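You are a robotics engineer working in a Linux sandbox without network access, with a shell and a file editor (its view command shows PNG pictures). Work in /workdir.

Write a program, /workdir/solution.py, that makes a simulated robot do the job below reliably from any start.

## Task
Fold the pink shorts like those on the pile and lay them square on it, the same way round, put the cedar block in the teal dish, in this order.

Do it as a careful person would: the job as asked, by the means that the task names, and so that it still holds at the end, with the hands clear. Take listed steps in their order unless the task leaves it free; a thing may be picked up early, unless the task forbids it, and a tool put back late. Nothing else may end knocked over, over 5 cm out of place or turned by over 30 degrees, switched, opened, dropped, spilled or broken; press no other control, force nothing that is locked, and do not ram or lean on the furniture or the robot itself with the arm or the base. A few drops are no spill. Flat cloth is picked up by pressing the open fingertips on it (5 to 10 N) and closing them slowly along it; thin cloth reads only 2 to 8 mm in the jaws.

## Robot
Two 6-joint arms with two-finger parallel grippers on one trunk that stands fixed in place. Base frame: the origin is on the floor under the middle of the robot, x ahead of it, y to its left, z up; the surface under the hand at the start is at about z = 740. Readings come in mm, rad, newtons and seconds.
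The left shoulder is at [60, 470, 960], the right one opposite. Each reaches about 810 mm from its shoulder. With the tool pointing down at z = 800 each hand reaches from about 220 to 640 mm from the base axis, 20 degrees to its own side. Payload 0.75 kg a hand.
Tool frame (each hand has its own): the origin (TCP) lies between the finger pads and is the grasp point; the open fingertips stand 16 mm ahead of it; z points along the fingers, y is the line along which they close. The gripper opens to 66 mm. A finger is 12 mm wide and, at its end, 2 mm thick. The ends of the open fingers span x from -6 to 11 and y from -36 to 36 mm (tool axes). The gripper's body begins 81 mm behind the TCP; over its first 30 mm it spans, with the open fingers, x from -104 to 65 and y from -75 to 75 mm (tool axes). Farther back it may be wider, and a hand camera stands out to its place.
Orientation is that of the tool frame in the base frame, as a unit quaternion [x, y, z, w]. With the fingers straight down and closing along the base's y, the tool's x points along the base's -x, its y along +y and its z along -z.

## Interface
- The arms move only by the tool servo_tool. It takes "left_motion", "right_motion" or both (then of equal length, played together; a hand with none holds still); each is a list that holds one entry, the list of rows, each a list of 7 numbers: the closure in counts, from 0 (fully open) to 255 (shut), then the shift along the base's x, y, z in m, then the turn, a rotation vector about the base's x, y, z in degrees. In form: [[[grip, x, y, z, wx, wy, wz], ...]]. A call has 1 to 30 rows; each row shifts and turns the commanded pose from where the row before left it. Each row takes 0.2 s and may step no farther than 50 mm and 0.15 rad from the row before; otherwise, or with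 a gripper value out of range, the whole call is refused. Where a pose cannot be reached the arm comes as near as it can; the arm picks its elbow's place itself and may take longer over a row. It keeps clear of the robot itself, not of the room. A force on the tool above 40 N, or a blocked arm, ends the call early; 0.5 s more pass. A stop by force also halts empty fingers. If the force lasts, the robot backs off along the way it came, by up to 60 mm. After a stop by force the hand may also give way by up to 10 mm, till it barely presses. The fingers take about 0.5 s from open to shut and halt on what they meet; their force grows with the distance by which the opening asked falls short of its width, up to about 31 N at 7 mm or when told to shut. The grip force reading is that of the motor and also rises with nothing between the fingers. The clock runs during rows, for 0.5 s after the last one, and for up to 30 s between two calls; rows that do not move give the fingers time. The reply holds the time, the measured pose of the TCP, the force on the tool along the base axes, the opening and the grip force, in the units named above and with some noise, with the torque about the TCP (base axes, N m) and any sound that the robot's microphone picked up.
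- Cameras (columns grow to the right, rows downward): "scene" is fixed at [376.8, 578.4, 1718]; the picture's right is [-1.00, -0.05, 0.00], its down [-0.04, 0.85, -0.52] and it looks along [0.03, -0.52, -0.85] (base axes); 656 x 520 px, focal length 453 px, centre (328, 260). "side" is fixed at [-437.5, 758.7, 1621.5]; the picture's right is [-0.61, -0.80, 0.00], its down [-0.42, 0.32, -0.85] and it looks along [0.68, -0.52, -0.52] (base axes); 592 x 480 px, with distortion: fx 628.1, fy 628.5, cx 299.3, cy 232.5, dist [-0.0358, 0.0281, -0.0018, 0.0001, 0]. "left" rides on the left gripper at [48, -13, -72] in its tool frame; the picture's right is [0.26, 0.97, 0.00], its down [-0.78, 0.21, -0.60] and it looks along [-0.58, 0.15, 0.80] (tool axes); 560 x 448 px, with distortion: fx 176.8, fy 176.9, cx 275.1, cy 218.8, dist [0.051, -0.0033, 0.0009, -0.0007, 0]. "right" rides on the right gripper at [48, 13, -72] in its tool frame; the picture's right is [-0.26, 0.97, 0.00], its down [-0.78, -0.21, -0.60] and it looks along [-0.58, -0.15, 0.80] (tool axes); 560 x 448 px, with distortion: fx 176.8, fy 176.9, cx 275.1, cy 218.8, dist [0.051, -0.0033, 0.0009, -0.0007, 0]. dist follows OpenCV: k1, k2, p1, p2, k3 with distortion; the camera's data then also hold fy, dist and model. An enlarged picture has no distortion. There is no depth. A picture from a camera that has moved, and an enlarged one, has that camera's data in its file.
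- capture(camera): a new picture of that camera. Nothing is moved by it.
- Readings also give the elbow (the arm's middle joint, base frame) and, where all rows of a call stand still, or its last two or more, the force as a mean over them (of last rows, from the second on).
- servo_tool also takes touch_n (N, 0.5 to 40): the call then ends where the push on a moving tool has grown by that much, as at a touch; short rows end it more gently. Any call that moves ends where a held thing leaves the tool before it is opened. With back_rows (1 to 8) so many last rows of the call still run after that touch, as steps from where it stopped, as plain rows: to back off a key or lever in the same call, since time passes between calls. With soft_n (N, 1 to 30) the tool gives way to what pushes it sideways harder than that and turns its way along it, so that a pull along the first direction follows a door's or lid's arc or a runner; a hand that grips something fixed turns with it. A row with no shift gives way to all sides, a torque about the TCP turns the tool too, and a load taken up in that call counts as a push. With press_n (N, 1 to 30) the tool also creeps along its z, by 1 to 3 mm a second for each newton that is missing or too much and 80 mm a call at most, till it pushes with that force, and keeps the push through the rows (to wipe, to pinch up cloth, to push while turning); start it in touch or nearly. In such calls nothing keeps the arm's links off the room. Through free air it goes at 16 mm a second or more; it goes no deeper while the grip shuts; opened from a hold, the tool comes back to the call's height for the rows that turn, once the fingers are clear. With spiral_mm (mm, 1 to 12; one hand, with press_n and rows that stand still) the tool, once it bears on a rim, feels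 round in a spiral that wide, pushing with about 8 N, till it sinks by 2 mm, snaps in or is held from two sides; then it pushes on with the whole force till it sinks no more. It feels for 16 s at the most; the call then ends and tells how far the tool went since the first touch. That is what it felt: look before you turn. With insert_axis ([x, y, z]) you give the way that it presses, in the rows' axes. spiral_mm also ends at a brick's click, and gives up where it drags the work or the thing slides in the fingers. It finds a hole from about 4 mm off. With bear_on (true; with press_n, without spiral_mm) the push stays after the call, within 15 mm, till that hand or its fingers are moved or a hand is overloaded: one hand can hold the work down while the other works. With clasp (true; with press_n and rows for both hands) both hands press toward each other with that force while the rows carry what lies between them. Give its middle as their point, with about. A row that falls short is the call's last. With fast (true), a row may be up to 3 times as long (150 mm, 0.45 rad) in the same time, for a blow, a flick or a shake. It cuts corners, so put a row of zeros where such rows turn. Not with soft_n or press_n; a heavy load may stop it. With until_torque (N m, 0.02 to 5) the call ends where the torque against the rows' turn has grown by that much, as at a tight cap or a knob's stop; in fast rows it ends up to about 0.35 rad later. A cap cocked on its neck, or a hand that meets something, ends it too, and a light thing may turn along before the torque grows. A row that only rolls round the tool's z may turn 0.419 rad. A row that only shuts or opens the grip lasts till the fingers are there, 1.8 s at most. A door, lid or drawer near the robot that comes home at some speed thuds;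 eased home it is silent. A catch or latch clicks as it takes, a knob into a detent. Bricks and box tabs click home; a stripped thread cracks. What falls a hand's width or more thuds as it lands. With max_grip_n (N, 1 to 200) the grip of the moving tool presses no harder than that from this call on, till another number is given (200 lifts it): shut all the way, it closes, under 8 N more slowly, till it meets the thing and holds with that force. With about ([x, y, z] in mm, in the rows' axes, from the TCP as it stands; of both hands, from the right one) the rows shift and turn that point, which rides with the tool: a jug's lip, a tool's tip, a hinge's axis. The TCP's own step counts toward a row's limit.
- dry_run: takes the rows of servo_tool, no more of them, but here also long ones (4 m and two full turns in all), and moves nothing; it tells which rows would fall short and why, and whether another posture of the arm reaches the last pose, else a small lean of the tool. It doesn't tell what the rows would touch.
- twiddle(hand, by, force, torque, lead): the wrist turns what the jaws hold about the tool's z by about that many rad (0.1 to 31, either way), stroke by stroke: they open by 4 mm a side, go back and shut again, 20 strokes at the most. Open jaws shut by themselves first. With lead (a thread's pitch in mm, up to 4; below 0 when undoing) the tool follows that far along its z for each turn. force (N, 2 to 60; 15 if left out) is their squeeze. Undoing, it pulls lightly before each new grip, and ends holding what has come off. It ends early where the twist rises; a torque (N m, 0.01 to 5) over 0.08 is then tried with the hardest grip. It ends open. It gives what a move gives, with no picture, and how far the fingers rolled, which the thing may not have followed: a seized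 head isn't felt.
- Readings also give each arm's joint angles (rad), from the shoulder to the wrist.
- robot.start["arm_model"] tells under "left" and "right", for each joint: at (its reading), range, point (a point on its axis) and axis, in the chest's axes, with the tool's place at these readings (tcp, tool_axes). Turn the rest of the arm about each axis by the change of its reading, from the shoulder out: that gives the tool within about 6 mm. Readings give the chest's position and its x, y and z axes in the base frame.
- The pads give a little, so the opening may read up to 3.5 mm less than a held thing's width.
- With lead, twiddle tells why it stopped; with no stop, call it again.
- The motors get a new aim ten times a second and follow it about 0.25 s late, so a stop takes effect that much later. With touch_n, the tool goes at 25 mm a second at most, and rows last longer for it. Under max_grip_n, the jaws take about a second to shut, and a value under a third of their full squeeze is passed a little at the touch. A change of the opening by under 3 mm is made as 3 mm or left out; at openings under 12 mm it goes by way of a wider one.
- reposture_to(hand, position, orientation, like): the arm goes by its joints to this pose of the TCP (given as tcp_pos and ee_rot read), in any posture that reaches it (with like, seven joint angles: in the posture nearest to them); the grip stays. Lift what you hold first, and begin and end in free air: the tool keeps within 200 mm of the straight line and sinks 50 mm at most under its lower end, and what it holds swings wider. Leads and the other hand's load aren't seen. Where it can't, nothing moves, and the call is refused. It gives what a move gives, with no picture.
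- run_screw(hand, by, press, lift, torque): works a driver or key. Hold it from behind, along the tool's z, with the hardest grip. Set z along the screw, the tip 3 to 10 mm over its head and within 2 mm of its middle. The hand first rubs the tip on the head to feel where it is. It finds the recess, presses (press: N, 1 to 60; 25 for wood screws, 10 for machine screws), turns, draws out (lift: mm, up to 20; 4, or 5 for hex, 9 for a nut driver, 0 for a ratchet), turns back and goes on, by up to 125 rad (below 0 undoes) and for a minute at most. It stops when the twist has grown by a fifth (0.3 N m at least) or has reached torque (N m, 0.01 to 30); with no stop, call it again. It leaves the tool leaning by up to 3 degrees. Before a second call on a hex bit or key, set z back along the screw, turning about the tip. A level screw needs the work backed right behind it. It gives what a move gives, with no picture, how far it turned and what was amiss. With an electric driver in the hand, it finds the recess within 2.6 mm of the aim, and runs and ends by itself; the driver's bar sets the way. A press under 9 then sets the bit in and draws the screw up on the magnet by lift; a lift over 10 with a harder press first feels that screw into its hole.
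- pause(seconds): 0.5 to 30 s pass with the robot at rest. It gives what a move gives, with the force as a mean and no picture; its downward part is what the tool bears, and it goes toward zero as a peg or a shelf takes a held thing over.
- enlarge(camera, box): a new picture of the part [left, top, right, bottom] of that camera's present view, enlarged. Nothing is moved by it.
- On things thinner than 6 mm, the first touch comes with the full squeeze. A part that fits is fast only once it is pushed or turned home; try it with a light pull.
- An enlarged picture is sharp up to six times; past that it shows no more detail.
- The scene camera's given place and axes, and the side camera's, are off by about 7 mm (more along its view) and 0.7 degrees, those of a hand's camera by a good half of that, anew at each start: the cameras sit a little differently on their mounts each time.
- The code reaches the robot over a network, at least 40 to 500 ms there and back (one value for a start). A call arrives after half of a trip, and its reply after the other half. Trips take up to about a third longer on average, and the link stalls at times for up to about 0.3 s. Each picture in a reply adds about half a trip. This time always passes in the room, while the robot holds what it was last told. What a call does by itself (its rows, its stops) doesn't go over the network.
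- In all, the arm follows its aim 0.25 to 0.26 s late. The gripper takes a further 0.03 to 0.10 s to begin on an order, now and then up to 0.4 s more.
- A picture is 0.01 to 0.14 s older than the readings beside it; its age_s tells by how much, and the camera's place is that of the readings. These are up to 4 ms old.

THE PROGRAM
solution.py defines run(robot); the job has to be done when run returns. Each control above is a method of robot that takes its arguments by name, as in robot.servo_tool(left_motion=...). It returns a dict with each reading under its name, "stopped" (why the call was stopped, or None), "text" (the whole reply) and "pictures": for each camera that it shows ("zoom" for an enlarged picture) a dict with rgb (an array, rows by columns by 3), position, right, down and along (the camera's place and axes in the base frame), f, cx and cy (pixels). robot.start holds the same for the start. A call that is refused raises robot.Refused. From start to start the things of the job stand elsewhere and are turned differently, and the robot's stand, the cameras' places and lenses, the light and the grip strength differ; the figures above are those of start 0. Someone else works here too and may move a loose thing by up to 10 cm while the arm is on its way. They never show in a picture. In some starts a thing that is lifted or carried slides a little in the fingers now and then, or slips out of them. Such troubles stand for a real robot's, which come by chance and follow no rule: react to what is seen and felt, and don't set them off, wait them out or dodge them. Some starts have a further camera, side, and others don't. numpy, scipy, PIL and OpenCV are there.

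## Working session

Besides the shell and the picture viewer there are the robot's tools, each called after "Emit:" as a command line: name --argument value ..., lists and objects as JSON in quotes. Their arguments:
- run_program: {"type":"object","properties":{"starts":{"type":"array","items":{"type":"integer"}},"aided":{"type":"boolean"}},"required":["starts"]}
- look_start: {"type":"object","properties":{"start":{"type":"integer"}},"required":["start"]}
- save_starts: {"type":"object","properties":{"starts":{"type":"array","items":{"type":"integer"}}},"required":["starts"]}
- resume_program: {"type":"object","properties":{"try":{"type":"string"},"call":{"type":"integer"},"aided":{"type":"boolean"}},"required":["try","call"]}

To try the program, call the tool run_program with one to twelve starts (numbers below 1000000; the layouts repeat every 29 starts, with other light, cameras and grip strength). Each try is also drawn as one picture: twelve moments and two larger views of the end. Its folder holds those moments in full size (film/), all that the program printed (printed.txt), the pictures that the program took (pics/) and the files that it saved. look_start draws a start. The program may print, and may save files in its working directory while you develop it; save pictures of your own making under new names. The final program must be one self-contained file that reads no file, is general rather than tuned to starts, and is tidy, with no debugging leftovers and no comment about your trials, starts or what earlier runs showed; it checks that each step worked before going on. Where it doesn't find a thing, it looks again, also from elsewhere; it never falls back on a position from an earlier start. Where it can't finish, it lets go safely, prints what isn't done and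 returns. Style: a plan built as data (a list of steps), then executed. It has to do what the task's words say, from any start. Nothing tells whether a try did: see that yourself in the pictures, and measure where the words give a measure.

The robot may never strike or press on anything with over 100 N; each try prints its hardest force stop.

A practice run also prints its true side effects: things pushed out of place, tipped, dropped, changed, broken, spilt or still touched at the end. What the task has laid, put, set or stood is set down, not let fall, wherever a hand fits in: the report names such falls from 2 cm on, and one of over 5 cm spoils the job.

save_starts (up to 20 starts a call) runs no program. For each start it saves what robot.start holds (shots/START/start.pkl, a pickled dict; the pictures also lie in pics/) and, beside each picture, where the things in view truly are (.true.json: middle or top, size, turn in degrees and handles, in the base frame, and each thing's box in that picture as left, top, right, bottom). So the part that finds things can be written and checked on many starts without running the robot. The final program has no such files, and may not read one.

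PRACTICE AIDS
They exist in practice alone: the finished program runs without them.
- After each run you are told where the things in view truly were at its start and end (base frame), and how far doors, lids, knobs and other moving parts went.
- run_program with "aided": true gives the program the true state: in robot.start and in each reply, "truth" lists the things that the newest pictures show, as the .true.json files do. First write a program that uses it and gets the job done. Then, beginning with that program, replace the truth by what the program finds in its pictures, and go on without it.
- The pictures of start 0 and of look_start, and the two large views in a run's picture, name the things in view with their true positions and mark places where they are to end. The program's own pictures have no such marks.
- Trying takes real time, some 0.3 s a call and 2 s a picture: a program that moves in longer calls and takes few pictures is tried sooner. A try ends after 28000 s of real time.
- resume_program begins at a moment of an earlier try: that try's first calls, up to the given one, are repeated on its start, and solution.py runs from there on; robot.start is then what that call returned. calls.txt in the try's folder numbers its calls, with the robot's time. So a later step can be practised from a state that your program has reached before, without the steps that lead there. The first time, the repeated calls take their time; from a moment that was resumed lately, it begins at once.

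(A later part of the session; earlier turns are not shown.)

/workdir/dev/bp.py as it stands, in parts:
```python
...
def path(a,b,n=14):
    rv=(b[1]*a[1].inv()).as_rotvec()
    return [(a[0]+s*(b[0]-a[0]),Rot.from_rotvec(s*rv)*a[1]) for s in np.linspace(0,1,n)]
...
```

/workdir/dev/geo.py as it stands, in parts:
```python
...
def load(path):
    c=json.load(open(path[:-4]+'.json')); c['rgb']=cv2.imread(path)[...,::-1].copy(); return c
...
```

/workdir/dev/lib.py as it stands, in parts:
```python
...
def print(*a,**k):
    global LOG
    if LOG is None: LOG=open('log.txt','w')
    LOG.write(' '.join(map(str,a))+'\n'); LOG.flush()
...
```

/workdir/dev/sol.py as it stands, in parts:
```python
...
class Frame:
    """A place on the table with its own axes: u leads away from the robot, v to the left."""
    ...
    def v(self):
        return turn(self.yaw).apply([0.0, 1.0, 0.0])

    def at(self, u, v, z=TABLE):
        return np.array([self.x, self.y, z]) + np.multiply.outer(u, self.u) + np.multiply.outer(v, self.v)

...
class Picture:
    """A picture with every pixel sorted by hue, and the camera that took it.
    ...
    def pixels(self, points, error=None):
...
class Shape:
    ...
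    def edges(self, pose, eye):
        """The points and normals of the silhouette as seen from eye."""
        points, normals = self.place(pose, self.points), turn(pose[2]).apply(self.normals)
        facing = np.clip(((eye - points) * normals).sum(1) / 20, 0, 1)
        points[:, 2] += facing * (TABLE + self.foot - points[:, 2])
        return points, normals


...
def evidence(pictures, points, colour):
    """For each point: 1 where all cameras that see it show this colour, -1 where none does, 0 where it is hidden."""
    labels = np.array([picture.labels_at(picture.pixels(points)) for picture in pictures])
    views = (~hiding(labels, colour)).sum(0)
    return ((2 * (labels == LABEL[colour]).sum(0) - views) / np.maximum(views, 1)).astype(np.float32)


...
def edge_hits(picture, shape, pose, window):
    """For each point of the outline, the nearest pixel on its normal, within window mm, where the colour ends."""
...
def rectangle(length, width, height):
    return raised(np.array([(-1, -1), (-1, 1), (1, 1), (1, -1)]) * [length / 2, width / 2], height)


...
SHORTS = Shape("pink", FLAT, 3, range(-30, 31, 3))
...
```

View /workdir/dev/v.png

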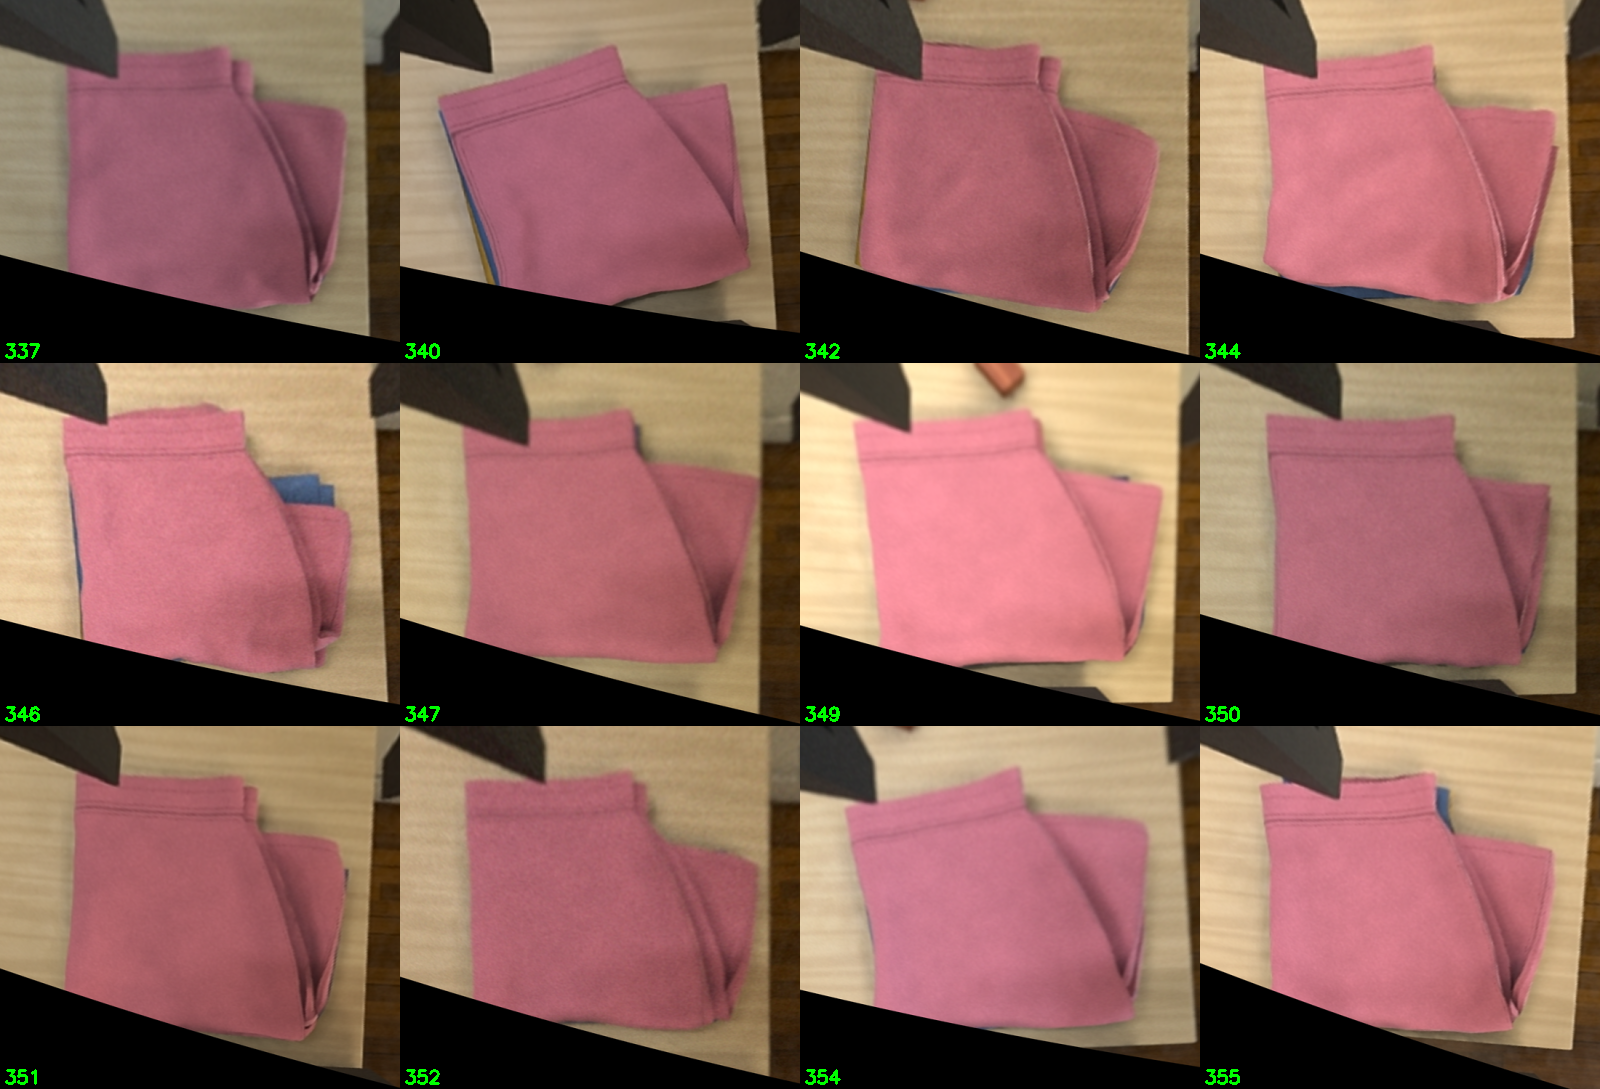

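```bash
cd /workdir; python3 dev/un.py 053 <<E
337 367 -518 -90 -5 -8
340 346 -460 -77 -2 -3
342 383 -541 -93 4 8
344 338 -518 -89 0 1
346 374 -497 -86 11 -4
347 406 -477 -89 -2 -2
349 344 -514 -82 -2 4
350 336 -509 -88 -4 -3
351 357 -421 -90 -7 -30
352 410 -415 -89 0 9
354 372 -447 -83 -2 5
355 361 -450 -88 2 -7
E
for s in 337 340 342 344 346 347 349 350 351 352 354 355; do echo "== $s"; cat runs/053_start$s/printed.txt | tail -8; done
```

```text
337 far -5.0 right -8.0 173 size 284x304 near 11 left -5
340 far -2.0 right -3.0 178 size 277x308 near 1 left -6
342 far 4.0 right 8.0 180 size 289x319 near 7 left -6 158 size 294x325 near 12 left -0
344 far 0.0 right 1.0 190 size 281x319 near 3 left 1
346 far 11.0 right -4.0 180 size 298x307 near 9 left -6 147 size 286x316 near -3 left 3
347 far -2.0 right -2.0 149 size 277x323 near 1 left 8
349 far -2.0 right 4.0 171 size 302x327 near 26 left 6
350 far -4.0 right -3.0 155 size 282x303 near 8 left -11
351 far -7.0 right -30.0 158 size 296x306 near 25 left 19
352 far 0.0 right 9.0 144 size 279x314 near 1 left -12 122 size 291x330 near 13 left 4
354 far -2.0 right 5.0 163 size 289x322 near 13 left 0
355 far 2.0 right -7.0 160 size 284x314 near 4 left 4
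== 337
== 340
== 342
== 344
== 346
The folded shorts seem to lie up to 20 mm off the pile's edges.
== 347
== 349
== 350
== 351
== 352
== 354
== 355
```

View /workdir/runs/053_start351/film.png

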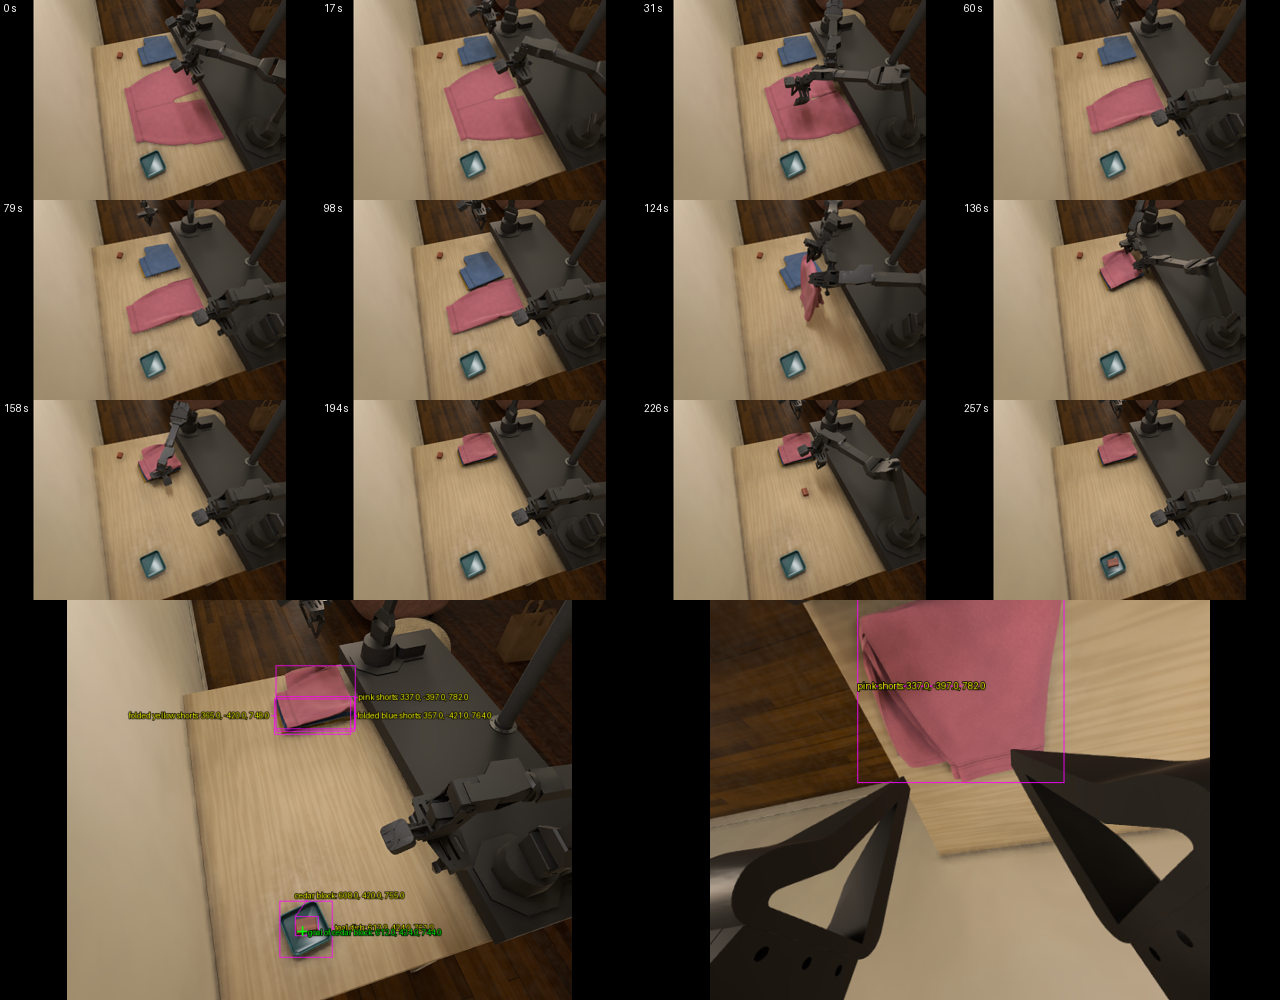

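```bash
cd /workdir; cat dev/pw.py; cat dev/ro.py; ls runs/053_start351/pics | tail -30; ls runs/053_start351/film
```

```text
import sys,glob,cv2,json,numpy as np
sys.path.insert(0,'/workdir/dev')
from geo import *
import sol
run=sys.argv[1]; rows=[]; W=330
for s in sys.argv[2:]:
    d=f'/workdir/runs/{run}_start{s}'; fs=sorted(glob.glob(d+'/pics/*_right.png')); Z=[json.load(open(f[:-3]+'json'))['position'][2] for f in fs]
    k=[i for i,z in enumerate(Z) if 1175<z<1215][-1]; ims=[]
    sc=[int(f[-13:-10]) for f in sorted(glob.glob(d+'/pics/*_scene.png'))]; print(s,sc)
    for f in [fs[k]]+[f for f,z in list(zip(fs,Z))[k+1:] if 1150<z<1175][:3]:
        p=load(f); P=sol.Picture('right',p,np.zeros(6))
        x,y=np.mgrid[100:700:2,-800:100:2]; pts=np.stack([x,y,x*0+780],-1); e=sol.evidence([P],pts,'pink')>0; c=pts[e].mean(0)
        X,Y=np.meshgrid(np.arange(c[0]+210,c[0]-210,-1.),np.arange(c[1]+200,c[1]-220,-1.),indexing='ij'); uv=P.pixels(np.stack([X,Y,X*0+780],-1)).astype(np.float32)
        im=cv2.resize(cv2.remap(p['rgb'],uv[...,0],uv[...,1],cv2.INTER_CUBIC),(W,W),interpolation=cv2.INTER_AREA)
        cv2.putText(im,f'{s} {f[-13:-10]} y{c[1]:.0f}',(4,16),0,0.55,(0,255,0),2); ims.append(im)
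    while len(ims)<4: ims.append(ims[0]*0)
    rows.append(np.vstack(ims[:3]))
cv2.imwrite('/workdir/dev/v.png',np.hstack(rows)[...,::-1])
# replays the side measures of the last lay from the saved scene pictures of unaided runs
import sys,glob,json,numpy as np,types,cv2
sys.path.insert(0,'/workdir/dev')
from geo import load
import sol as m
T={'051':{319:(5,-31),320:(0,-18),321:(6,-19),322:(-7,3),324:(4,1),325:(8,-7),326:(-5,7),327:(-1,0),328:(3,-18),329:(-7,9),330:(-7,-8),331:(-4,8)},
   '052':{332:(16,-6),333:(4,-3),334:(25,-9),335:(-6,-21),336:(1,-23),338:(18,-3),339:(3,-11),341:(18,-4),343:(-4,-14),345:(-7,-34),348:(6,-13),353:(3,-13)}}
def one(a):
    run,s=a; d=f'/workdir/runs/{run}_start{s}/pics/'
    N=lambda c:[int(f[len(d):len(d)+3]) for f in sorted(glob.glob(d+f'*_{c}.png'))]
    sc=N('scene'); R=N('right')
    def pic(n,c,e): 
        p=load(d+f'{n:03d}_{c}.png'); return m.Picture(c,p,e,np.array(p['position'])+[48,0,-88] if c in m.HANDS else None)
    P=[pic(2,'left',np.zeros(6)),pic(3,'right',np.zeros(6)),pic(4,'scene',np.zeros(6))]+([pic(5,'side',np.zeros(6))] if 5 in N('side') else [])
    m.fit_outline(m.SHORTS,m.rough_pose(m.SHORTS,P)[0],P,[(3.,5.) if p.camera in m.HANDS else (.5,5.) for p in P],(45,30,18,10,7)); e=P[2].error
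    side=set(N('side')); lay=[]
    gaps=[(a,b) for a,b in zip(R,R[1:]) if sum(a+2<n<b for n in sc)>=3]; a,b=gaps[-1]; lay=[n for n in sc if a+2<n<b]
    Q=[pic(lay[0],'scene',e)]
    pile=m.fit_outline(m.PILE,m.rough_pose(m.PILE,Q)[0],Q,[(.1,1.)],(20,12,7))[0]
    Q=[pic(lay[0],'scene',e)]; h=m.fit_outline(m.HALVED,m.rough_pose(m.HALVED,Q)[0],Q,[(.1,1.)],(40,25,14,8))[0]
    fe=m.Frame(*h[:3]).local(m.HALVED.place(h,[(0,0,0),(m.CROSS,-17,0)]))[:,1]
    j=m.Job.__new__(m.Job); j.pile=m.Frame(*pile); S=pic(lay[-1],'scene',e); j.eyes=types.SimpleNamespace(look=lambda h:[S]); j.holds=np.array([100.,-75]); j.way_left=lambda f:np.array([-1.,-5])
    out=[]; m.note=lambda k,t:out.append(t); o=j.see_offset()
    U,V=np.meshgrid(np.arange(190,-190,-1.),np.arange(220,-240,-1.),indexing='ij'); uv=S.pixels(j.pile.at(U,V,776)).astype(np.float32)
    im=cv2.remap(load(d+f'{lay[-1]:03d}_scene.png')['rgb'],uv[...,0],uv[...,1],cv2.INTER_CUBIC); cv2.rectangle(im,(62,51),(378,329),(0,255,0),1); cv2.putText(im,f'{s} r{T[run][s][0]}',(4,20),0,.7,(0,255,0),2)
    return f"{s} right {T[run][s][0]:3d} S {T[run][s][1]:3d} pics {len(lay)} pile {pile.round()} edge {fe.round()} o {o[1]:4.0f} {np.degrees(o[2]):4.1f} {out[0]}",im
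from multiprocessing import Pool
A=sorted([(r,s) for r in T for s in T[r]],key=lambda a:-T[a[0]][a[1]][0])[:12]
with Pool(4) as p: O=p.map(one,A)
for t,_ in O: print(t)
ims=[cv2.resize(i,None,fx=.85,fy=.85,interpolation=cv2.INTER_AREA) for _,i in O[:8]+O[-4:]]
cv2.imwrite('/workdir/dev/v.png',np.vstack([np.hstack(ims[i:i+4]) for i in range(0,12,4)])[...,::-1])
168_right.json
168_right.png
169_scene.json
169_scene.png
170_side.json
170_side.png
183_left.json
183_left.png
184_scene.json
184_scene.png
185_side.json
185_side.png
188_left.json
188_left.png
189_scene.json
189_scene.png
190_side.json
190_side.png
196_left.json
196_left.png
197_scene.json
197_scene.png
198_side.json
198_side.png
205_left.json
205_left.png
206_scene.json
206_scene.png
207_side.json
207_side.png
00_0s.png
01_17s.png
02_31s.png
03_60s.png
04_79s.png
05_98s.png
06_124s.png
07_136s.png
08_158s.png
09_194s.png
10_226s.png
11_257s.png
```

```bash
cd /workdir; sed -n 1,420p solution.py
```

```text
"""Fold the pink shorts, lay them on the pile, then put the cedar block in the teal dish.

The shorts are folded in half along their middle line and then across. Neither hand reaches both the shorts and the
pile, so the pile is slid in front of the robot to take them; the dish is slid aside if the shorts need its room.
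Both are slid back to their places afterwards.
"""
import re
from dataclasses import dataclass
from itertools import compress

import cv2
import numpy as np
from scipy.ndimage import map_coordinates
from scipy.optimize import least_squares
from scipy.spatial.transform import Rotation as Rot

TABLE = 740.0
UP = np.array([0.0, 0.0, 1.0])


def turn(degrees, axis=UP):
    return Rot.from_rotvec(np.radians(degrees) * np.asarray(axis))


def heading(vector):
    return float(np.degrees(np.arctan2(vector[1], vector[0])))


def at_height(point, z):
    return np.array([point[0], point[1], z], float)


@dataclass
class Frame:
    """A place on the table with its own axes: u leads away from the robot, v to the left."""
    x: float
    y: float
    yaw: float

    @property
    def u(self):
        return turn(self.yaw).apply([1.0, 0.0, 0.0])

    @property
    def v(self):
        return turn(self.yaw).apply([0.0, 1.0, 0.0])

    def at(self, u, v, z=TABLE):
        return np.array([self.x, self.y, z]) + np.multiply.outer(u, self.u) + np.multiply.outer(v, self.v)

    def local(self, point):
        return (np.asarray(point)[..., :2] - [self.x, self.y]) @ np.array([self.u[:2], self.v[:2]]).T


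# ---------------------------------------------------------------- pictures

# Hues are (log red/green, log blue/green), taken against that of the bare table.
WOOD_HUE = np.array([0.13, -0.27])
HUES = {"table": (0.0, 0.0), "pink": (0.35, 0.35), "blue": (-0.32, 0.47), "teal": (-0.62, 0.26),
        "cedar": (0.37, 0.0), "yellow": (0.12, -0.6), "robot": (-0.12, 0.25)}
LABEL = {name: index for index, name in enumerate(HUES)}


class Picture:
    """A picture with every pixel sorted by hue, and the camera that took it.

    A camera's error is a turn about the pivot (a rotation vector in degrees) and a shift in mm, in the base's axes.
    """

    def __init__(self, camera, data, error, pivot=None):
        self.camera = camera
        self.place = np.array(data["position"], float)
        self.pivot = self.place if pivot is None else pivot
        self.axes = np.array([data["right"], data["down"], data["along"]], float).T
        self.focus = np.array([data["f"], data.get("fy", data["f"])])
        self.centre = np.array([data["cx"], data["cy"]])
        self.lens = data.get("dist", [0.0] * 5)
        self.error = np.array(error, float)
        self.tones = np.log(cv2.GaussianBlur(data["rgb"].astype(np.float32), (0, 0), 0.8) + 8)
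        self.labels = self.sort_pixels()

    def pixels(self, points, error=None):
        error = self.error if error is None else error
        undone = (points - self.pivot - error[3:]) @ Rot.from_rotvec(error[:3], degrees=True).as_matrix()
        local = (undone + self.pivot - self.place) @ self.axes
        x, y = np.moveaxis(local[..., :2] / np.maximum(local[..., 2:], 1.0), -1, 0)
        k1, k2, p1, p2, k3 = self.lens
        r2 = np.minimum(x * x + y * y, 5.0)
        gain = 1 + r2 * (k1 + r2 * (k2 + r2 * k3))
        bent = [x * gain + 2 * p1 * x * y + p2 * (r2 + 2 * x * x), y * gain + p1 * (r2 + 2 * y * y) + 2 * p2 * x * y]
        return np.stack(bent, -1) * self.focus + self.centre

    @staticmethod
    def sample(image, pixels, outside):
        return map_coordinates(image, [pixels[..., 1], pixels[..., 0]], order=0, cval=outside)

    def labels_at(self, pixels):
        return self.sample(self.labels, pixels, LABEL["robot"])

    def sort_pixels(self):
        red, green, blue = np.moveaxis(self.tones, -1, 0)
        hue = np.stack([red - green, blue - green], -1)
        x, y = np.mgrid[200:800:8, -560:560:8]
        top = self.pixels(np.stack([x, y, np.full_like(x, TABLE)], -1).reshape(-1, 3))
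        seen = np.stack([self.sample(plane, top, np.nan) for plane in (hue[..., 0], hue[..., 1], green)], -1)
        wood = np.append(WOOD_HUE, np.log(170.0))
        for _ in range(3):
            like = (np.linalg.norm(seen[:, :2] - wood[:2], axis=1) < 0.15) & (seen[:, 2] > wood[2] - 0.6)
            if like.sum() > 50:
                wood = np.median(seen[like], axis=0)
        apart = np.linalg.norm(hue[..., None, :] - wood[:2] - np.array(list(HUES.values())), axis=-1)
        labels = apart.argmin(-1).astype(np.uint8)
        dim = np.isin(labels, (LABEL["table"], LABEL["yellow"])) & (green < wood[2] - 0.62)
        labels[dim | (np.max([red, green, blue], axis=0) < wood[2] - 1.35)] = LABEL["robot"]
        return labels


# ---------------------------------------------------------------- finding things

@dataclass
class Shape:
    """An outline in a thing's own frame: its corners (u, v, height) run clockwise, its sides reach down to foot.

    Each bend is a function that gives the shift of the points for one unit of a further parameter, which lies about
    give away from its usual value.
    """
    colour: str
    corners: np.ndarray
    foot: float
    yaws: range
    bends: tuple = ()
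    usual: tuple = ()
    give: float = 20.0

    def __post_init__(self):
        self.corners = np.array(self.corners, float)
        self.top = TABLE + self.corners[:, 2].max()
        points, normals = [], []
        for a, b in zip(self.corners, np.roll(self.corners, -1, axis=0)):
            count = max(1, int(np.linalg.norm(b - a) / 5))
            points += [a + (b - a) * (i + 0.5) / count for i in range(count)]
            normals += [np.cross(UP, b - a) / np.hypot(*(b - a)[:2])] * count
        self.points, self.normals = np.array(points), np.array(normals)

    def place(self, pose, points):
        """Own points (u, v, height) in the base frame; pose is x, y, yaw and the amounts of the bends."""
        points = np.array(points, float)
        u, v = own = points.T[:2]
        for amount, bend in zip(pose[3:], self.bends):
            du, dv = bend(*own)
            u, v = u + amount * du, v + amount * dv
        return Frame(*pose[:3]).at(u, v) + np.multiply.outer(points.T[2], UP)

    def edges(self, pose, eye):
        """The points and normals of the silhouette as seen from eye."""
        points, normals = self.place(pose, self.points), turn(pose[2]).apply(self.normals)
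        facing = np.clip(((eye - points) * normals).sum(1) / 20, 0, 1)
        points[:, 2] += facing * (TABLE + self.foot - points[:, 2])
        return points, normals


def hiding(labels, colour):
    """Where a thing of this colour may be hidden: behind the robot, and the dish behind the block too."""
    return (labels == LABEL["robot"]) | ((labels == LABEL["cedar"]) & (colour == "teal"))


def evidence(pictures, points, colour):
    """For each point: 1 where all cameras that see it show this colour, -1 where none does, 0 where it is hidden."""
    labels = np.array([picture.labels_at(picture.pixels(points)) for picture in pictures])
    views = (~hiding(labels, colour)).sum(0)
    return ((2 * (labels == LABEL[colour]).sum(0) - views) / np.maximum(views, 1)).astype(np.float32)


def pink_extent(pictures, frame, us, vs, z):
    """The last of the vs up to which the strip over us is pink."""
    points = frame.at(*np.meshgrid(us, vs), z)
    return vs[np.cumsum(evidence(pictures, points, "pink").mean(1)).argmax()]


def find_slit(picture, frame):
    """How far to the left of the frame's origin a thin line runs through the cloth along u, or None."""
    us, vs = np.arange(-40.0, 41.0, 2.0), np.arange(-54.0, 55.0)
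    best = (0.02, None)
    for slant in np.arange(-0.12, 0.13, 0.03):
        u, v = np.meshgrid(us, vs)
        pixels = picture.pixels(frame.at(u, v + slant * u, TABLE + 4)).astype(np.float32)
        tones = cv2.remap(picture.tones, pixels[..., 0], pixels[..., 1], cv2.INTER_LINEAR)
        left, middle, right = tones[16:], tones[8:-8], tones[:-16]
        apart = np.linalg.norm(middle - (left + right) / 2, axis=-1) - np.linalg.norm(left - right, axis=-1) / 2
        score = np.median(apart, axis=1)
        if score.max() > best[0]:
            best = (score.max(), vs[8 + score.argmax()])
    return best[1]


def rough_pose(shape, pictures, near=None):
    """The best match of the filled outline with the table seen from above, and its share of a full match."""
    size = np.linalg.norm(shape.corners[:, :2], axis=1).max()
    cell = 5.0 if size > 100 else 2.5
    x, y = np.mgrid[50:900:cell, -850:700:cell]
    seen = evidence(pictures, np.stack([x, y, np.full_like(x, shape.top)], -1), shape.colour)
    allowed = np.hypot(x - near[0], y - near[1]) < near[2] if near else x > 0
    half = int(size / cell) + 6
    bent = list(shape.usual) or [0.0] * len(shape.bends)
    best = (-2.0, None)
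    for yaw in shape.yaws:
        corners = shape.place([0, 0, yaw, *bent], shape.corners)[:, 1::-1] / cell + half
        inside = cv2.fillPoly(np.zeros((2 * half + 1,) * 2, np.float32), [corners.round().astype(np.int32)], 1)
        kernel = 2 * inside - cv2.dilate(inside, np.ones((9, 9)))
        match = cv2.filter2D(seen, -1, kernel / np.abs(kernel).sum(), borderType=cv2.BORDER_CONSTANT)
        index = np.unravel_index(np.where(allowed, match, -1).argmax(), match.shape)
        if match[index] > best[0]:
            best = (match[index], [x[index], y[index], yaw, *bent])
    return np.array(best[1]), best[0]


def edge_hits(picture, shape, pose, window):
    """For each point of the outline, the nearest pixel on its normal, within window mm, where the colour ends."""
    points, normals = shape.edges(pose, picture.place)
    origin = picture.pixels(points)
    along = picture.pixels(points + np.cross(normals, UP)) - origin
    out = along[:, ::-1] * [1, -1]
    out /= np.linalg.norm(out, axis=1, keepdims=True) + 1e-9
    outward = ((picture.pixels(points + normals) - origin) * out).sum(1)
    out *= np.sign(outward)[:, None]
    steps = np.arange(-70, 70, 0.5)
    labels = picture.labels_at(origin[:, None] + steps[:, None] * out[:, None])
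    own, hidden = labels == LABEL[shape.colour], hiding(labels, shape.colour)
    ends = own[:, :-12] & own[:, 4:-8] & ~own[:, 5:-7] & ~own[:, 12:] & ~hidden[:, 12:]
    offsets = steps[4:-8] + 0.25
    away = np.where(ends, np.abs(offsets), np.inf)
    found = away.min(1) < np.maximum(window * np.abs(outward), 2.0)
    return found, (origin + offsets[away.argmin(1)][:, None] * out)[found], out[found], np.abs(outward)[found]


def fit_outline(shape, pose, pictures, doubts, windows):
    """Fit the pose and each camera's error to the edges. Returns the pose and the share of the outline that was met."""
    size, expected = len(pose), [picture.error.copy() for picture in pictures]
    spread = np.concatenate([np.repeat(doubt, 3) for doubt in doubts])
    state = np.concatenate([pose, np.zeros(len(spread))])
    loose = np.array([200.0, 200.0, 45.0] + [shape.give] * len(shape.bends))
    for window in windows:
        hits = [edge_hits(picture, shape, state[:size], window) for picture in pictures]

        def misses(guess):
            parts = [(guess[:size] - pose) / loose, guess[size:] / spread]
            for i, (picture, (found, pixels, out, scale)) in enumerate(zip(pictures, hits)):
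                points = shape.edges(guess[:size], picture.place)[0][found]
                error = expected[i] + guess[size + 6 * i:size + 6 * i + 6]
                miss = ((picture.pixels(points, error) - pixels) * out).sum(1) / np.hypot(1.0, scale * window / 5)
                parts.append(0.4 * np.sign(miss) * np.sqrt(np.log1p(miss * miss)))
            return np.concatenate(parts)

        state = least_squares(misses, state, x_scale=np.concatenate([np.ones(size), spread]), max_nfev=12).x
        for i, picture in enumerate(pictures):
            picture.error = expected[i] + state[size + 6 * i:size + 6 * i + 6]
    return state[:size], np.any([hit[0] for hit in hits], axis=0).mean()


def raised(corners, height):
    return np.column_stack([corners, np.broadcast_to(height, len(corners))])


def rectangle(length, width, height):
    return raised(np.array([(-1, -1), (-1, 1), (1, 1), (1, -1)]) * [length / 2, width / 2], height)


# The shorts' frame has its origin in the middle of the waistband; the legs lie toward -u.
LENGTH = 480.0
LEFT_HALF = np.array([(0, 36), (0, 317), (172, 301), (192, 286), (220, 285), (262, 277), (325, 258), (398, 224),
                      (441, 199), (480, 197)], float) - [LENGTH, 0]
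RIGHT_HALF = LEFT_HALF[::-1] * [1, -1]
CROTCH = np.array([(160, -20), (176, -16), (187, -9), (192, 0), (187, 9), (176, 16), (160, 20)], float) - [LENGTH, 0]
FLAT = raised(np.vstack([LEFT_HALF, RIGHT_HALF, CROTCH]), 5)

SHORTS = Shape("pink", FLAT, 3, range(-30, 31, 3))
JOINED = Shape("pink", raised(np.vstack([LEFT_HALF, RIGHT_HALF]), 5), 3, range(-30, 31, 3),
               usual=(42, 9, 0, -7), give=3.5, bends=(
    lambda u, v: (-np.abs(v) / LENGTH, np.sign(v) * u / LENGTH),       # the halves swing in about the waistband
    lambda u, v: (0 * u, np.sign(v) * np.minimum(u / 192 + 1.5, 0)),   # the legs shear inward
    lambda u, v: (0 * u, (u / LENGTH) ** 2),                           # the whole is bowed sideways
    lambda u, v: (v / 317, 0 * u)))                                    # one half lies ahead of the other
HALVED = Shape("pink", raised(np.vstack([RIGHT_HALF[:-1], [(-LENGTH, -30), (0, 0)]]), 16), 3, range(-30, 31, 3),
               usual=(-7, -11, -26, -2), bends=(
    lambda u, v: (0 * u, (v > -35) * (1 + u / LENGTH)),                # the fold's edge at the waistband
    lambda u, v: (0 * u, (v > -35) * -u / LENGTH),                     # and at the hem
    lambda u, v: ((u / LENGTH + 0.5) * (1 + v / 250), 0 * u),          # the length along the fold
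    lambda u, v: ((u / LENGTH + 0.5) * -v / 250, 0 * u)))              # and along the side seam
PILE_SIZE, PILE_TOP = np.array([278.0, 317.0]), TABLE + 32
PILE = Shape("blue", [(-135, -120, 28), (-135, 152, 32), (134, 152, 32), (134, -36, 32), (95, -39, 30), (63, -58, 26),
                      (63, -135, 20), (50, -138, 20), (50, -151, 18), (-67, -137, 20)], 17, range(-30, 31, 3))
BLOCK = Shape("cedar", rectangle(55, 36, 22), 0, range(-90, 90, 6))
DISH = Shape("teal", rectangle(108, 108, 22), 12, range(-45, 45, 6))


# ---------------------------------------------------------------- arms

LEFT, RIGHT = HANDS = ("left", "right")
SHOULDER = {LEFT: np.array([60.0, 470.0, 960.0]), RIGHT: np.array([60.0, -470.0, 960.0])}
UPPER_ARM, FOREARM, WRIST_TO_TIP, TCP_TO_TIP, OPEN = 305.8, 300.0, 215.7, 16.0, 66.0


def attitude(yaw=0.0, lean=0.0):
    """Fingers down and closing across the heading yaw, their tips leaning toward it."""
    return turn(yaw) * turn(-lean, [0.0, 1.0, 0.0]) * Rot.from_quat([0, 1, 0, 0])


def posture(hand, tip, along):
    """The elbow and the wrist, from the shoulder, and the directions of the forearm and of the elbow's hinge."""
    wrist = tip - WRIST_TO_TIP * along - SHOULDER[hand]
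    span, swing = np.linalg.norm(wrist, axis=-1), np.arctan2(wrist[..., 1], wrist[..., 0])
    spread = np.clip((UPPER_ARM ** 2 + span ** 2 - FOREARM ** 2) / (2 * UPPER_ARM * span), -1, 1)
    drop = np.arccos(wrist[..., 2] / span) - np.arccos(spread)
    elbow = UPPER_ARM * np.stack([np.sin(drop) * np.cos(swing), np.sin(drop) * np.sin(swing), np.cos(drop)], -1)
    forearm = (wrist - elbow) / np.linalg.norm(wrist - elbow, axis=-1, keepdims=True)
    return elbow, wrist, forearm, np.stack([-np.sin(swing), np.cos(swing), 0 * swing], -1)


def joint_effects(hand, tip, tool):
    """The turn (degrees) and the shift (mm) of the fingertips for one degree of each joint, as columns."""
    along = tool.apply(UP)
    elbow, wrist, forearm, side = posture(hand, tip, along)
    hinge = np.cross(forearm, along)
    axes = np.array([UP, side, side, forearm, hinge / (np.linalg.norm(hinge) + 1e-6), along])
    levers = tip - SHOULDER[hand] - np.array([0 * UP, 0 * UP, elbow, wrist, wrist, wrist])
    return np.hstack([axes, np.radians(np.cross(axes, levers))]).T


def room(hand, tip, tools):
    """How far, in mm or their like, the arm stays from its limits for each tool attitude (as matrices).

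    A nearly straight wrist counts as a limit, as it may flip over.
    """
    def dot(a, b):
        return (a * b).sum(-1)

    along = tools[..., 2]
    elbow, wrist, forearm, side = posture(hand, tip, along)
    drop = np.arccos(np.clip(elbow[..., 2] / UPPER_ARM, -1, 1))
    bend = np.arccos(np.clip(dot(forearm, along), -1, 1))
    twist = np.arctan2(dot(along, side), dot(along, np.cross(side, forearm)))
    hinge = np.cross(forearm, along)
    roll = np.arctan2(dot(np.cross(hinge, tools[..., 1]), along), dot(hinge, tools[..., 1]))
    return np.min([585 - np.linalg.norm(wrist, axis=-1), (1.4 - drop) * 300, (2.1 - bend) * 200, (bend - 0.27) * 200,
                   (1.9 - np.abs(twist)) * 100, (2.9 - np.abs(roll)) * 100], axis=0)


def within_reach(hand, tip, tool, cheap, dear, ratio=3.0, limits=(60, 45)):
    """The attitude tool, turned as little as it takes to reach tip: rather about the axis cheap than about dear."""
    a, b = np.mgrid[-limits[0]:limits[0] + 1:2.0, -limits[1]:limits[1] + 1:1.5].reshape(2, -1)
    tools = Rot.from_rotvec(np.outer(b, dear), degrees=True) * Rot.from_rotvec(np.outer(a, cheap), degrees=True) * tool
    lack = np.maximum(0, 8 - room(hand, tip, tools.as_matrix()))
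    return tools[np.argmin(np.hypot(a, ratio * b) + 10 * lack)]


def reachable(hand, tip, tool):
    return tip, within_reach(hand, tip, tool, np.array([1.0, 0, 0]), np.array([0, 1.0, 0]), ratio=1.0)


class Arms:
    """Moves the fingertips. A waypoint maps hands to (tip, attitude) or (tip, attitude, opening).

    A hand lies off its read pose by an error (a turn and a shift): what the offsets of its joints bring about in that
    posture, and a rest that its camera has shown at the last sighting.
    """

    def __init__(self, robot):
        self.robot, self.reading = robot, robot.start
        self.offsets = {hand: np.zeros(6) for hand in HANDS}
        self.rest = {hand: np.zeros(6) for hand in HANDS}
        self.opening = {hand: OPEN for hand in HANDS}
        self.sent = {hand: self.read(hand) for hand in HANDS}

    def read(self, hand):
        tool = Rot.from_quat(self.reading[hand + "_ee_rot"])
        return self.reading[hand + "_tcp_pos"] + tool.apply(TCP_TO_TIP * UP), tool

    def calibrate(self, hand, error):
        """Find the joints' offsets: the wrist's are large, and the others make up for them in front of the robot."""
        ahead = joint_effects(hand, np.array([400, 200 * np.sign(SHOULDER[hand][1]), TABLE]), attitude())[3:]
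        basis = np.vstack([-np.linalg.solve(ahead[:, :3], ahead[:, 3:]), np.eye(3)])
        weights = 1 / np.repeat([0.6, 5.0], 3)
        effects = weights[:, None] * joint_effects(hand, *self.read(hand)) @ basis
        self.offsets[hand] = basis @ np.linalg.solve(effects.T @ effects + np.eye(3) / 2.3 ** 2, effects.T @ (weights * error))

    def joint_error(self, hand, pose=None):
        return joint_effects(hand, *(pose or self.read(hand))) @ self.offsets[hand]

    def true(self, hand, pose):
        error = self.joint_error(hand, pose) + self.rest[hand]
        return pose[0] + error[3:], Rot.from_rotvec(error[:3], degrees=True) * pose[1]

    def as_read(self, hand, tip, tool):
        pose = (tip, tool)
        for _ in range(4):
            true_tip, true_tool = self.true(hand, pose)
            pose = (pose[0] + tip - true_tip, pose[1] * true_tool.inv() * tool)
        return pose

    def tip(self, hand):
        return self.true(hand, self.read(hand))[0]

    def aim(self, hand):
        return self.true(hand, self.sent[hand])

    def width(self, hand):
        return self.reading[hand + "_grip_width"]

    def shifted(self, hands, shift):
        return {hand: (self.aim(hand)[0] + shift, self.aim(hand)[1]) for hand in hands}

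    def lifted(self, hands, shift):
        return {hand: reachable(hand, *point) for hand, point in self.shifted(hands, shift).items()}

    def holding(self, hands, least=1.0):
        return all(self.width(hand) > least for hand in hands)

    def states(self, way, step):
        """The commanded tip, attitude and opening of each hand, row by row."""
        now = {hand: (*self.sent[hand], self.opening[hand]) for hand in HANDS if any(hand in point for point in way)}
```

```bash
cd /workdir; cat > dev/us.py <<'E'
# final packet's extents from the last scene picture; camera error from the shorts' true start pose
import sys,glob,numpy as np,cv2
sys.path.insert(0,'/workdir/dev')
from geo import load
import sol as m
run=sys.argv[1]
def one(l):
    s,tx,ty,x,y,yaw=map(float,l.split()); d=f'/workdir/runs/{run}_start{int(s)}/pics/'
    fs=sorted(glob.glob(d+'*_scene.png'))
    P=[m.Picture('scene',load(f),np.zeros(6)) for f in fs if f.endswith('004_scene.png')]
    pose=np.array([tx,ty,0.]); p=P[0]
    from scipy.optimize import least_squares
    for w in (30,18,10,7):
        f,px,out,sc=m.edge_hits(p,m.SHORTS,pose,w)
        def r(e):
            pts=m.SHORTS.edges(pose,p.place)[0][f]; mi=((p.pixels(pts,e)-px)*out).sum(1)/np.hypot(1,sc*w/5)
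            return np.concatenate([e/np.repeat([.5,5.],3),0.6*np.sign(mi)*np.sqrt(np.log1p(mi*mi))])
        p.error=least_squares(r,p.error).x
    D=load(fs[-1]); S=m.Picture('scene',D,p.error); F=m.Frame(x,y,yaw+90)
    U,V=np.meshgrid(np.arange(200,-200,-1.),np.arange(220,-240,-1.),indexing='ij'); pts=F.at(U,V,780)
    e=(m.evidence([S],pts,'pink')>0).astype(np.uint8); e=cv2.morphologyEx(e,cv2.MORPH_OPEN,np.ones((5,5)))
    n,lab,st,_=cv2.connectedComponentsWithStats(e); e=lab==1+st[1:,4].argmax()
    uv=S.pixels(pts).astype(np.float32); im=cv2.remap(D['rgb'],uv[...,0],uv[...,1],cv2.INTER_CUBIC)
    cv2.rectangle(im,(62,61),(378,339),(0,255,0),1); cv2.putText(im,str(int(s)),(4,20),0,.7,(0,255,0),2)
    return f"{int(s)} far {U[e].max()-139:.0f} near {-U[e].min()-139:.0f} left {V[e].max()-158.5:.0f} right {-V[e].min()-158.5:.0f} size {np.ptp(U[e]):.0f}x{np.ptp(V[e]):.0f}",im
from multiprocessing import Pool
with Pool(4) as p: O=p.map(one,[l for l in sys.stdin if l.strip()])
for t,_ in O: print(t)
ims=[cv2.resize(i,None,fx=.85,fy=.85,interpolation=cv2.INTER_AREA) for _,i in O]
cv2.imwrite('/workdir/dev/v.png',np.vstack([np.hstack(ims[i:i+4]) for i in range(0,12,4)])[...,::-1])
E
python3 dev/us.py 053 <<E
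337 668 -10 367 -518 -90
340 668 40 346 -460 -77
342 668 -60 383 -541 -93
344 668 -10 338 -518 -89
346 668 -10 374 -497 -86
347 668 40 406 -477 -89
349 668 -10 344 -514 -82
350 668 -10 336 -509 -88
351 668 90 357 -421 -90
352 718 90 410 -415 -89
354 718 40 372 -447 -83
355 718 40 361 -450 -88
E
```

```text
337 far -4 near 13 left 12 right -32 size 287x296
340 far 2 near 3 left -8 right -4 size 283x305
342 far 6 near 13 left -4 right -28 size 297x285
344 far 1 near -10 left 12 right -132 size 269x197
346 far 17 near 20 left -6 right -52 size 315x259
347 far 2 near 0 left 14 right 28 size 280x359
349 far -3 near 7 left 8 right 16 size 282x340
350 far 10 near 4 left 4 right -4 size 292x317
351 far -1 near 15 left 10 right 4 size 292x332
352 far 0 near 5 left 4 right 4 size 283x326
354 far 1 near 18 left -0 right 18 size 297x335
355 far 3 near 2 left 16 right -138 size 283x196
```

View /workdir/dev/v.png

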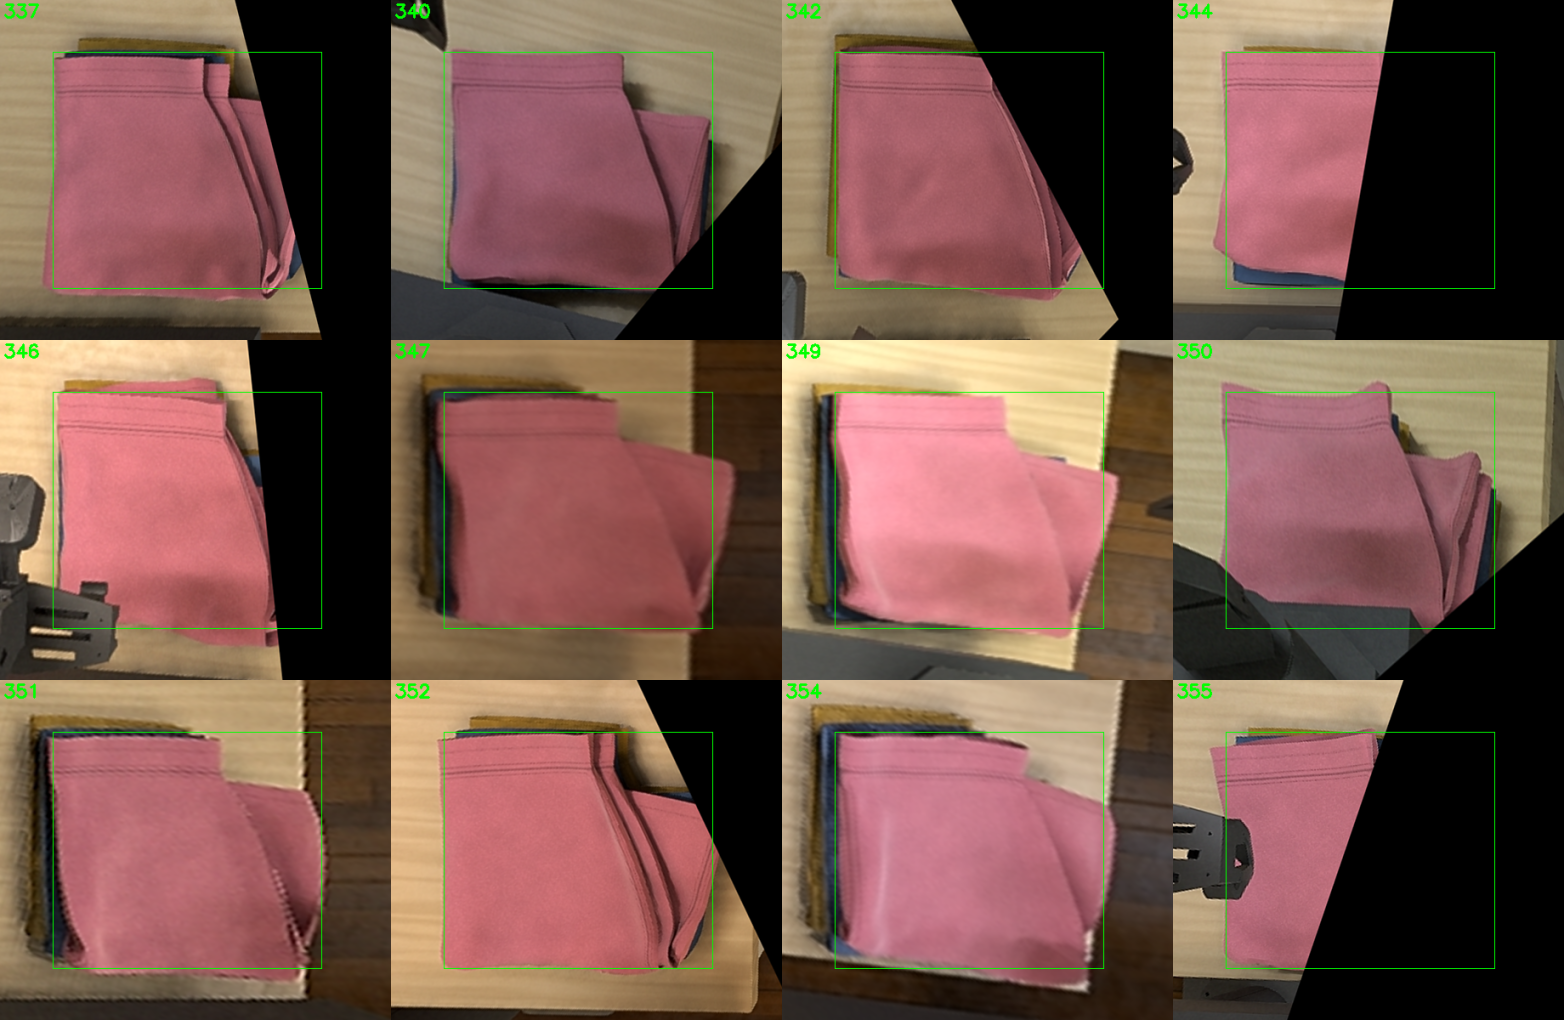

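```bash
cd /workdir; python3 - <<'E'
import sys,glob,json,numpy as np,cv2
sys.path.insert(0,'/workdir/dev')
from geo import load
ims=[]
for s in (349,351,354,355):
    d=f'/workdir/runs/053_start{s}/pics/'
    fs=[f for f in sorted(glob.glob(d+'*_right.png')) if 1150<json.load(open(f[:-3]+'json'))['position'][2]<1200]
    p=load(fs[-1]); print(s,fs[-1],np.round(p['position']),np.round(load(sorted(glob.glob(d+'*_scene.png'))[-1])['position']))
    im=cv2.resize(p['rgb'][0:260,130:430],None,fx=2.6,fy=2.6,interpolation=cv2.INTER_CUBIC); cv2.putText(im,str(s),(4,20),0,.7,(0,255,0),2); ims.append(im)
cv2.imwrite('/workdir/dev/v.png',np.vstack([np.hstack(ims[:2]),np.hstack(ims[2:])])[...,::-1])
E
```

```text
349 /workdir/runs/053_start349/pics/171_right.png [ 280. -499. 1175.] [ 243.  513. 1662.]
351 /workdir/runs/053_start351/pics/158_right.png [ 301. -401. 1171.] [ 629.  634. 1669.]
354 /workdir/runs/053_start354/pics/163_right.png [ 319. -424. 1176.] [ 773.  587. 1606.]
355 /workdir/runs/053_start355/pics/160_right.png [ 308. -439. 1174.] [ 327. -715. 1506.]
```

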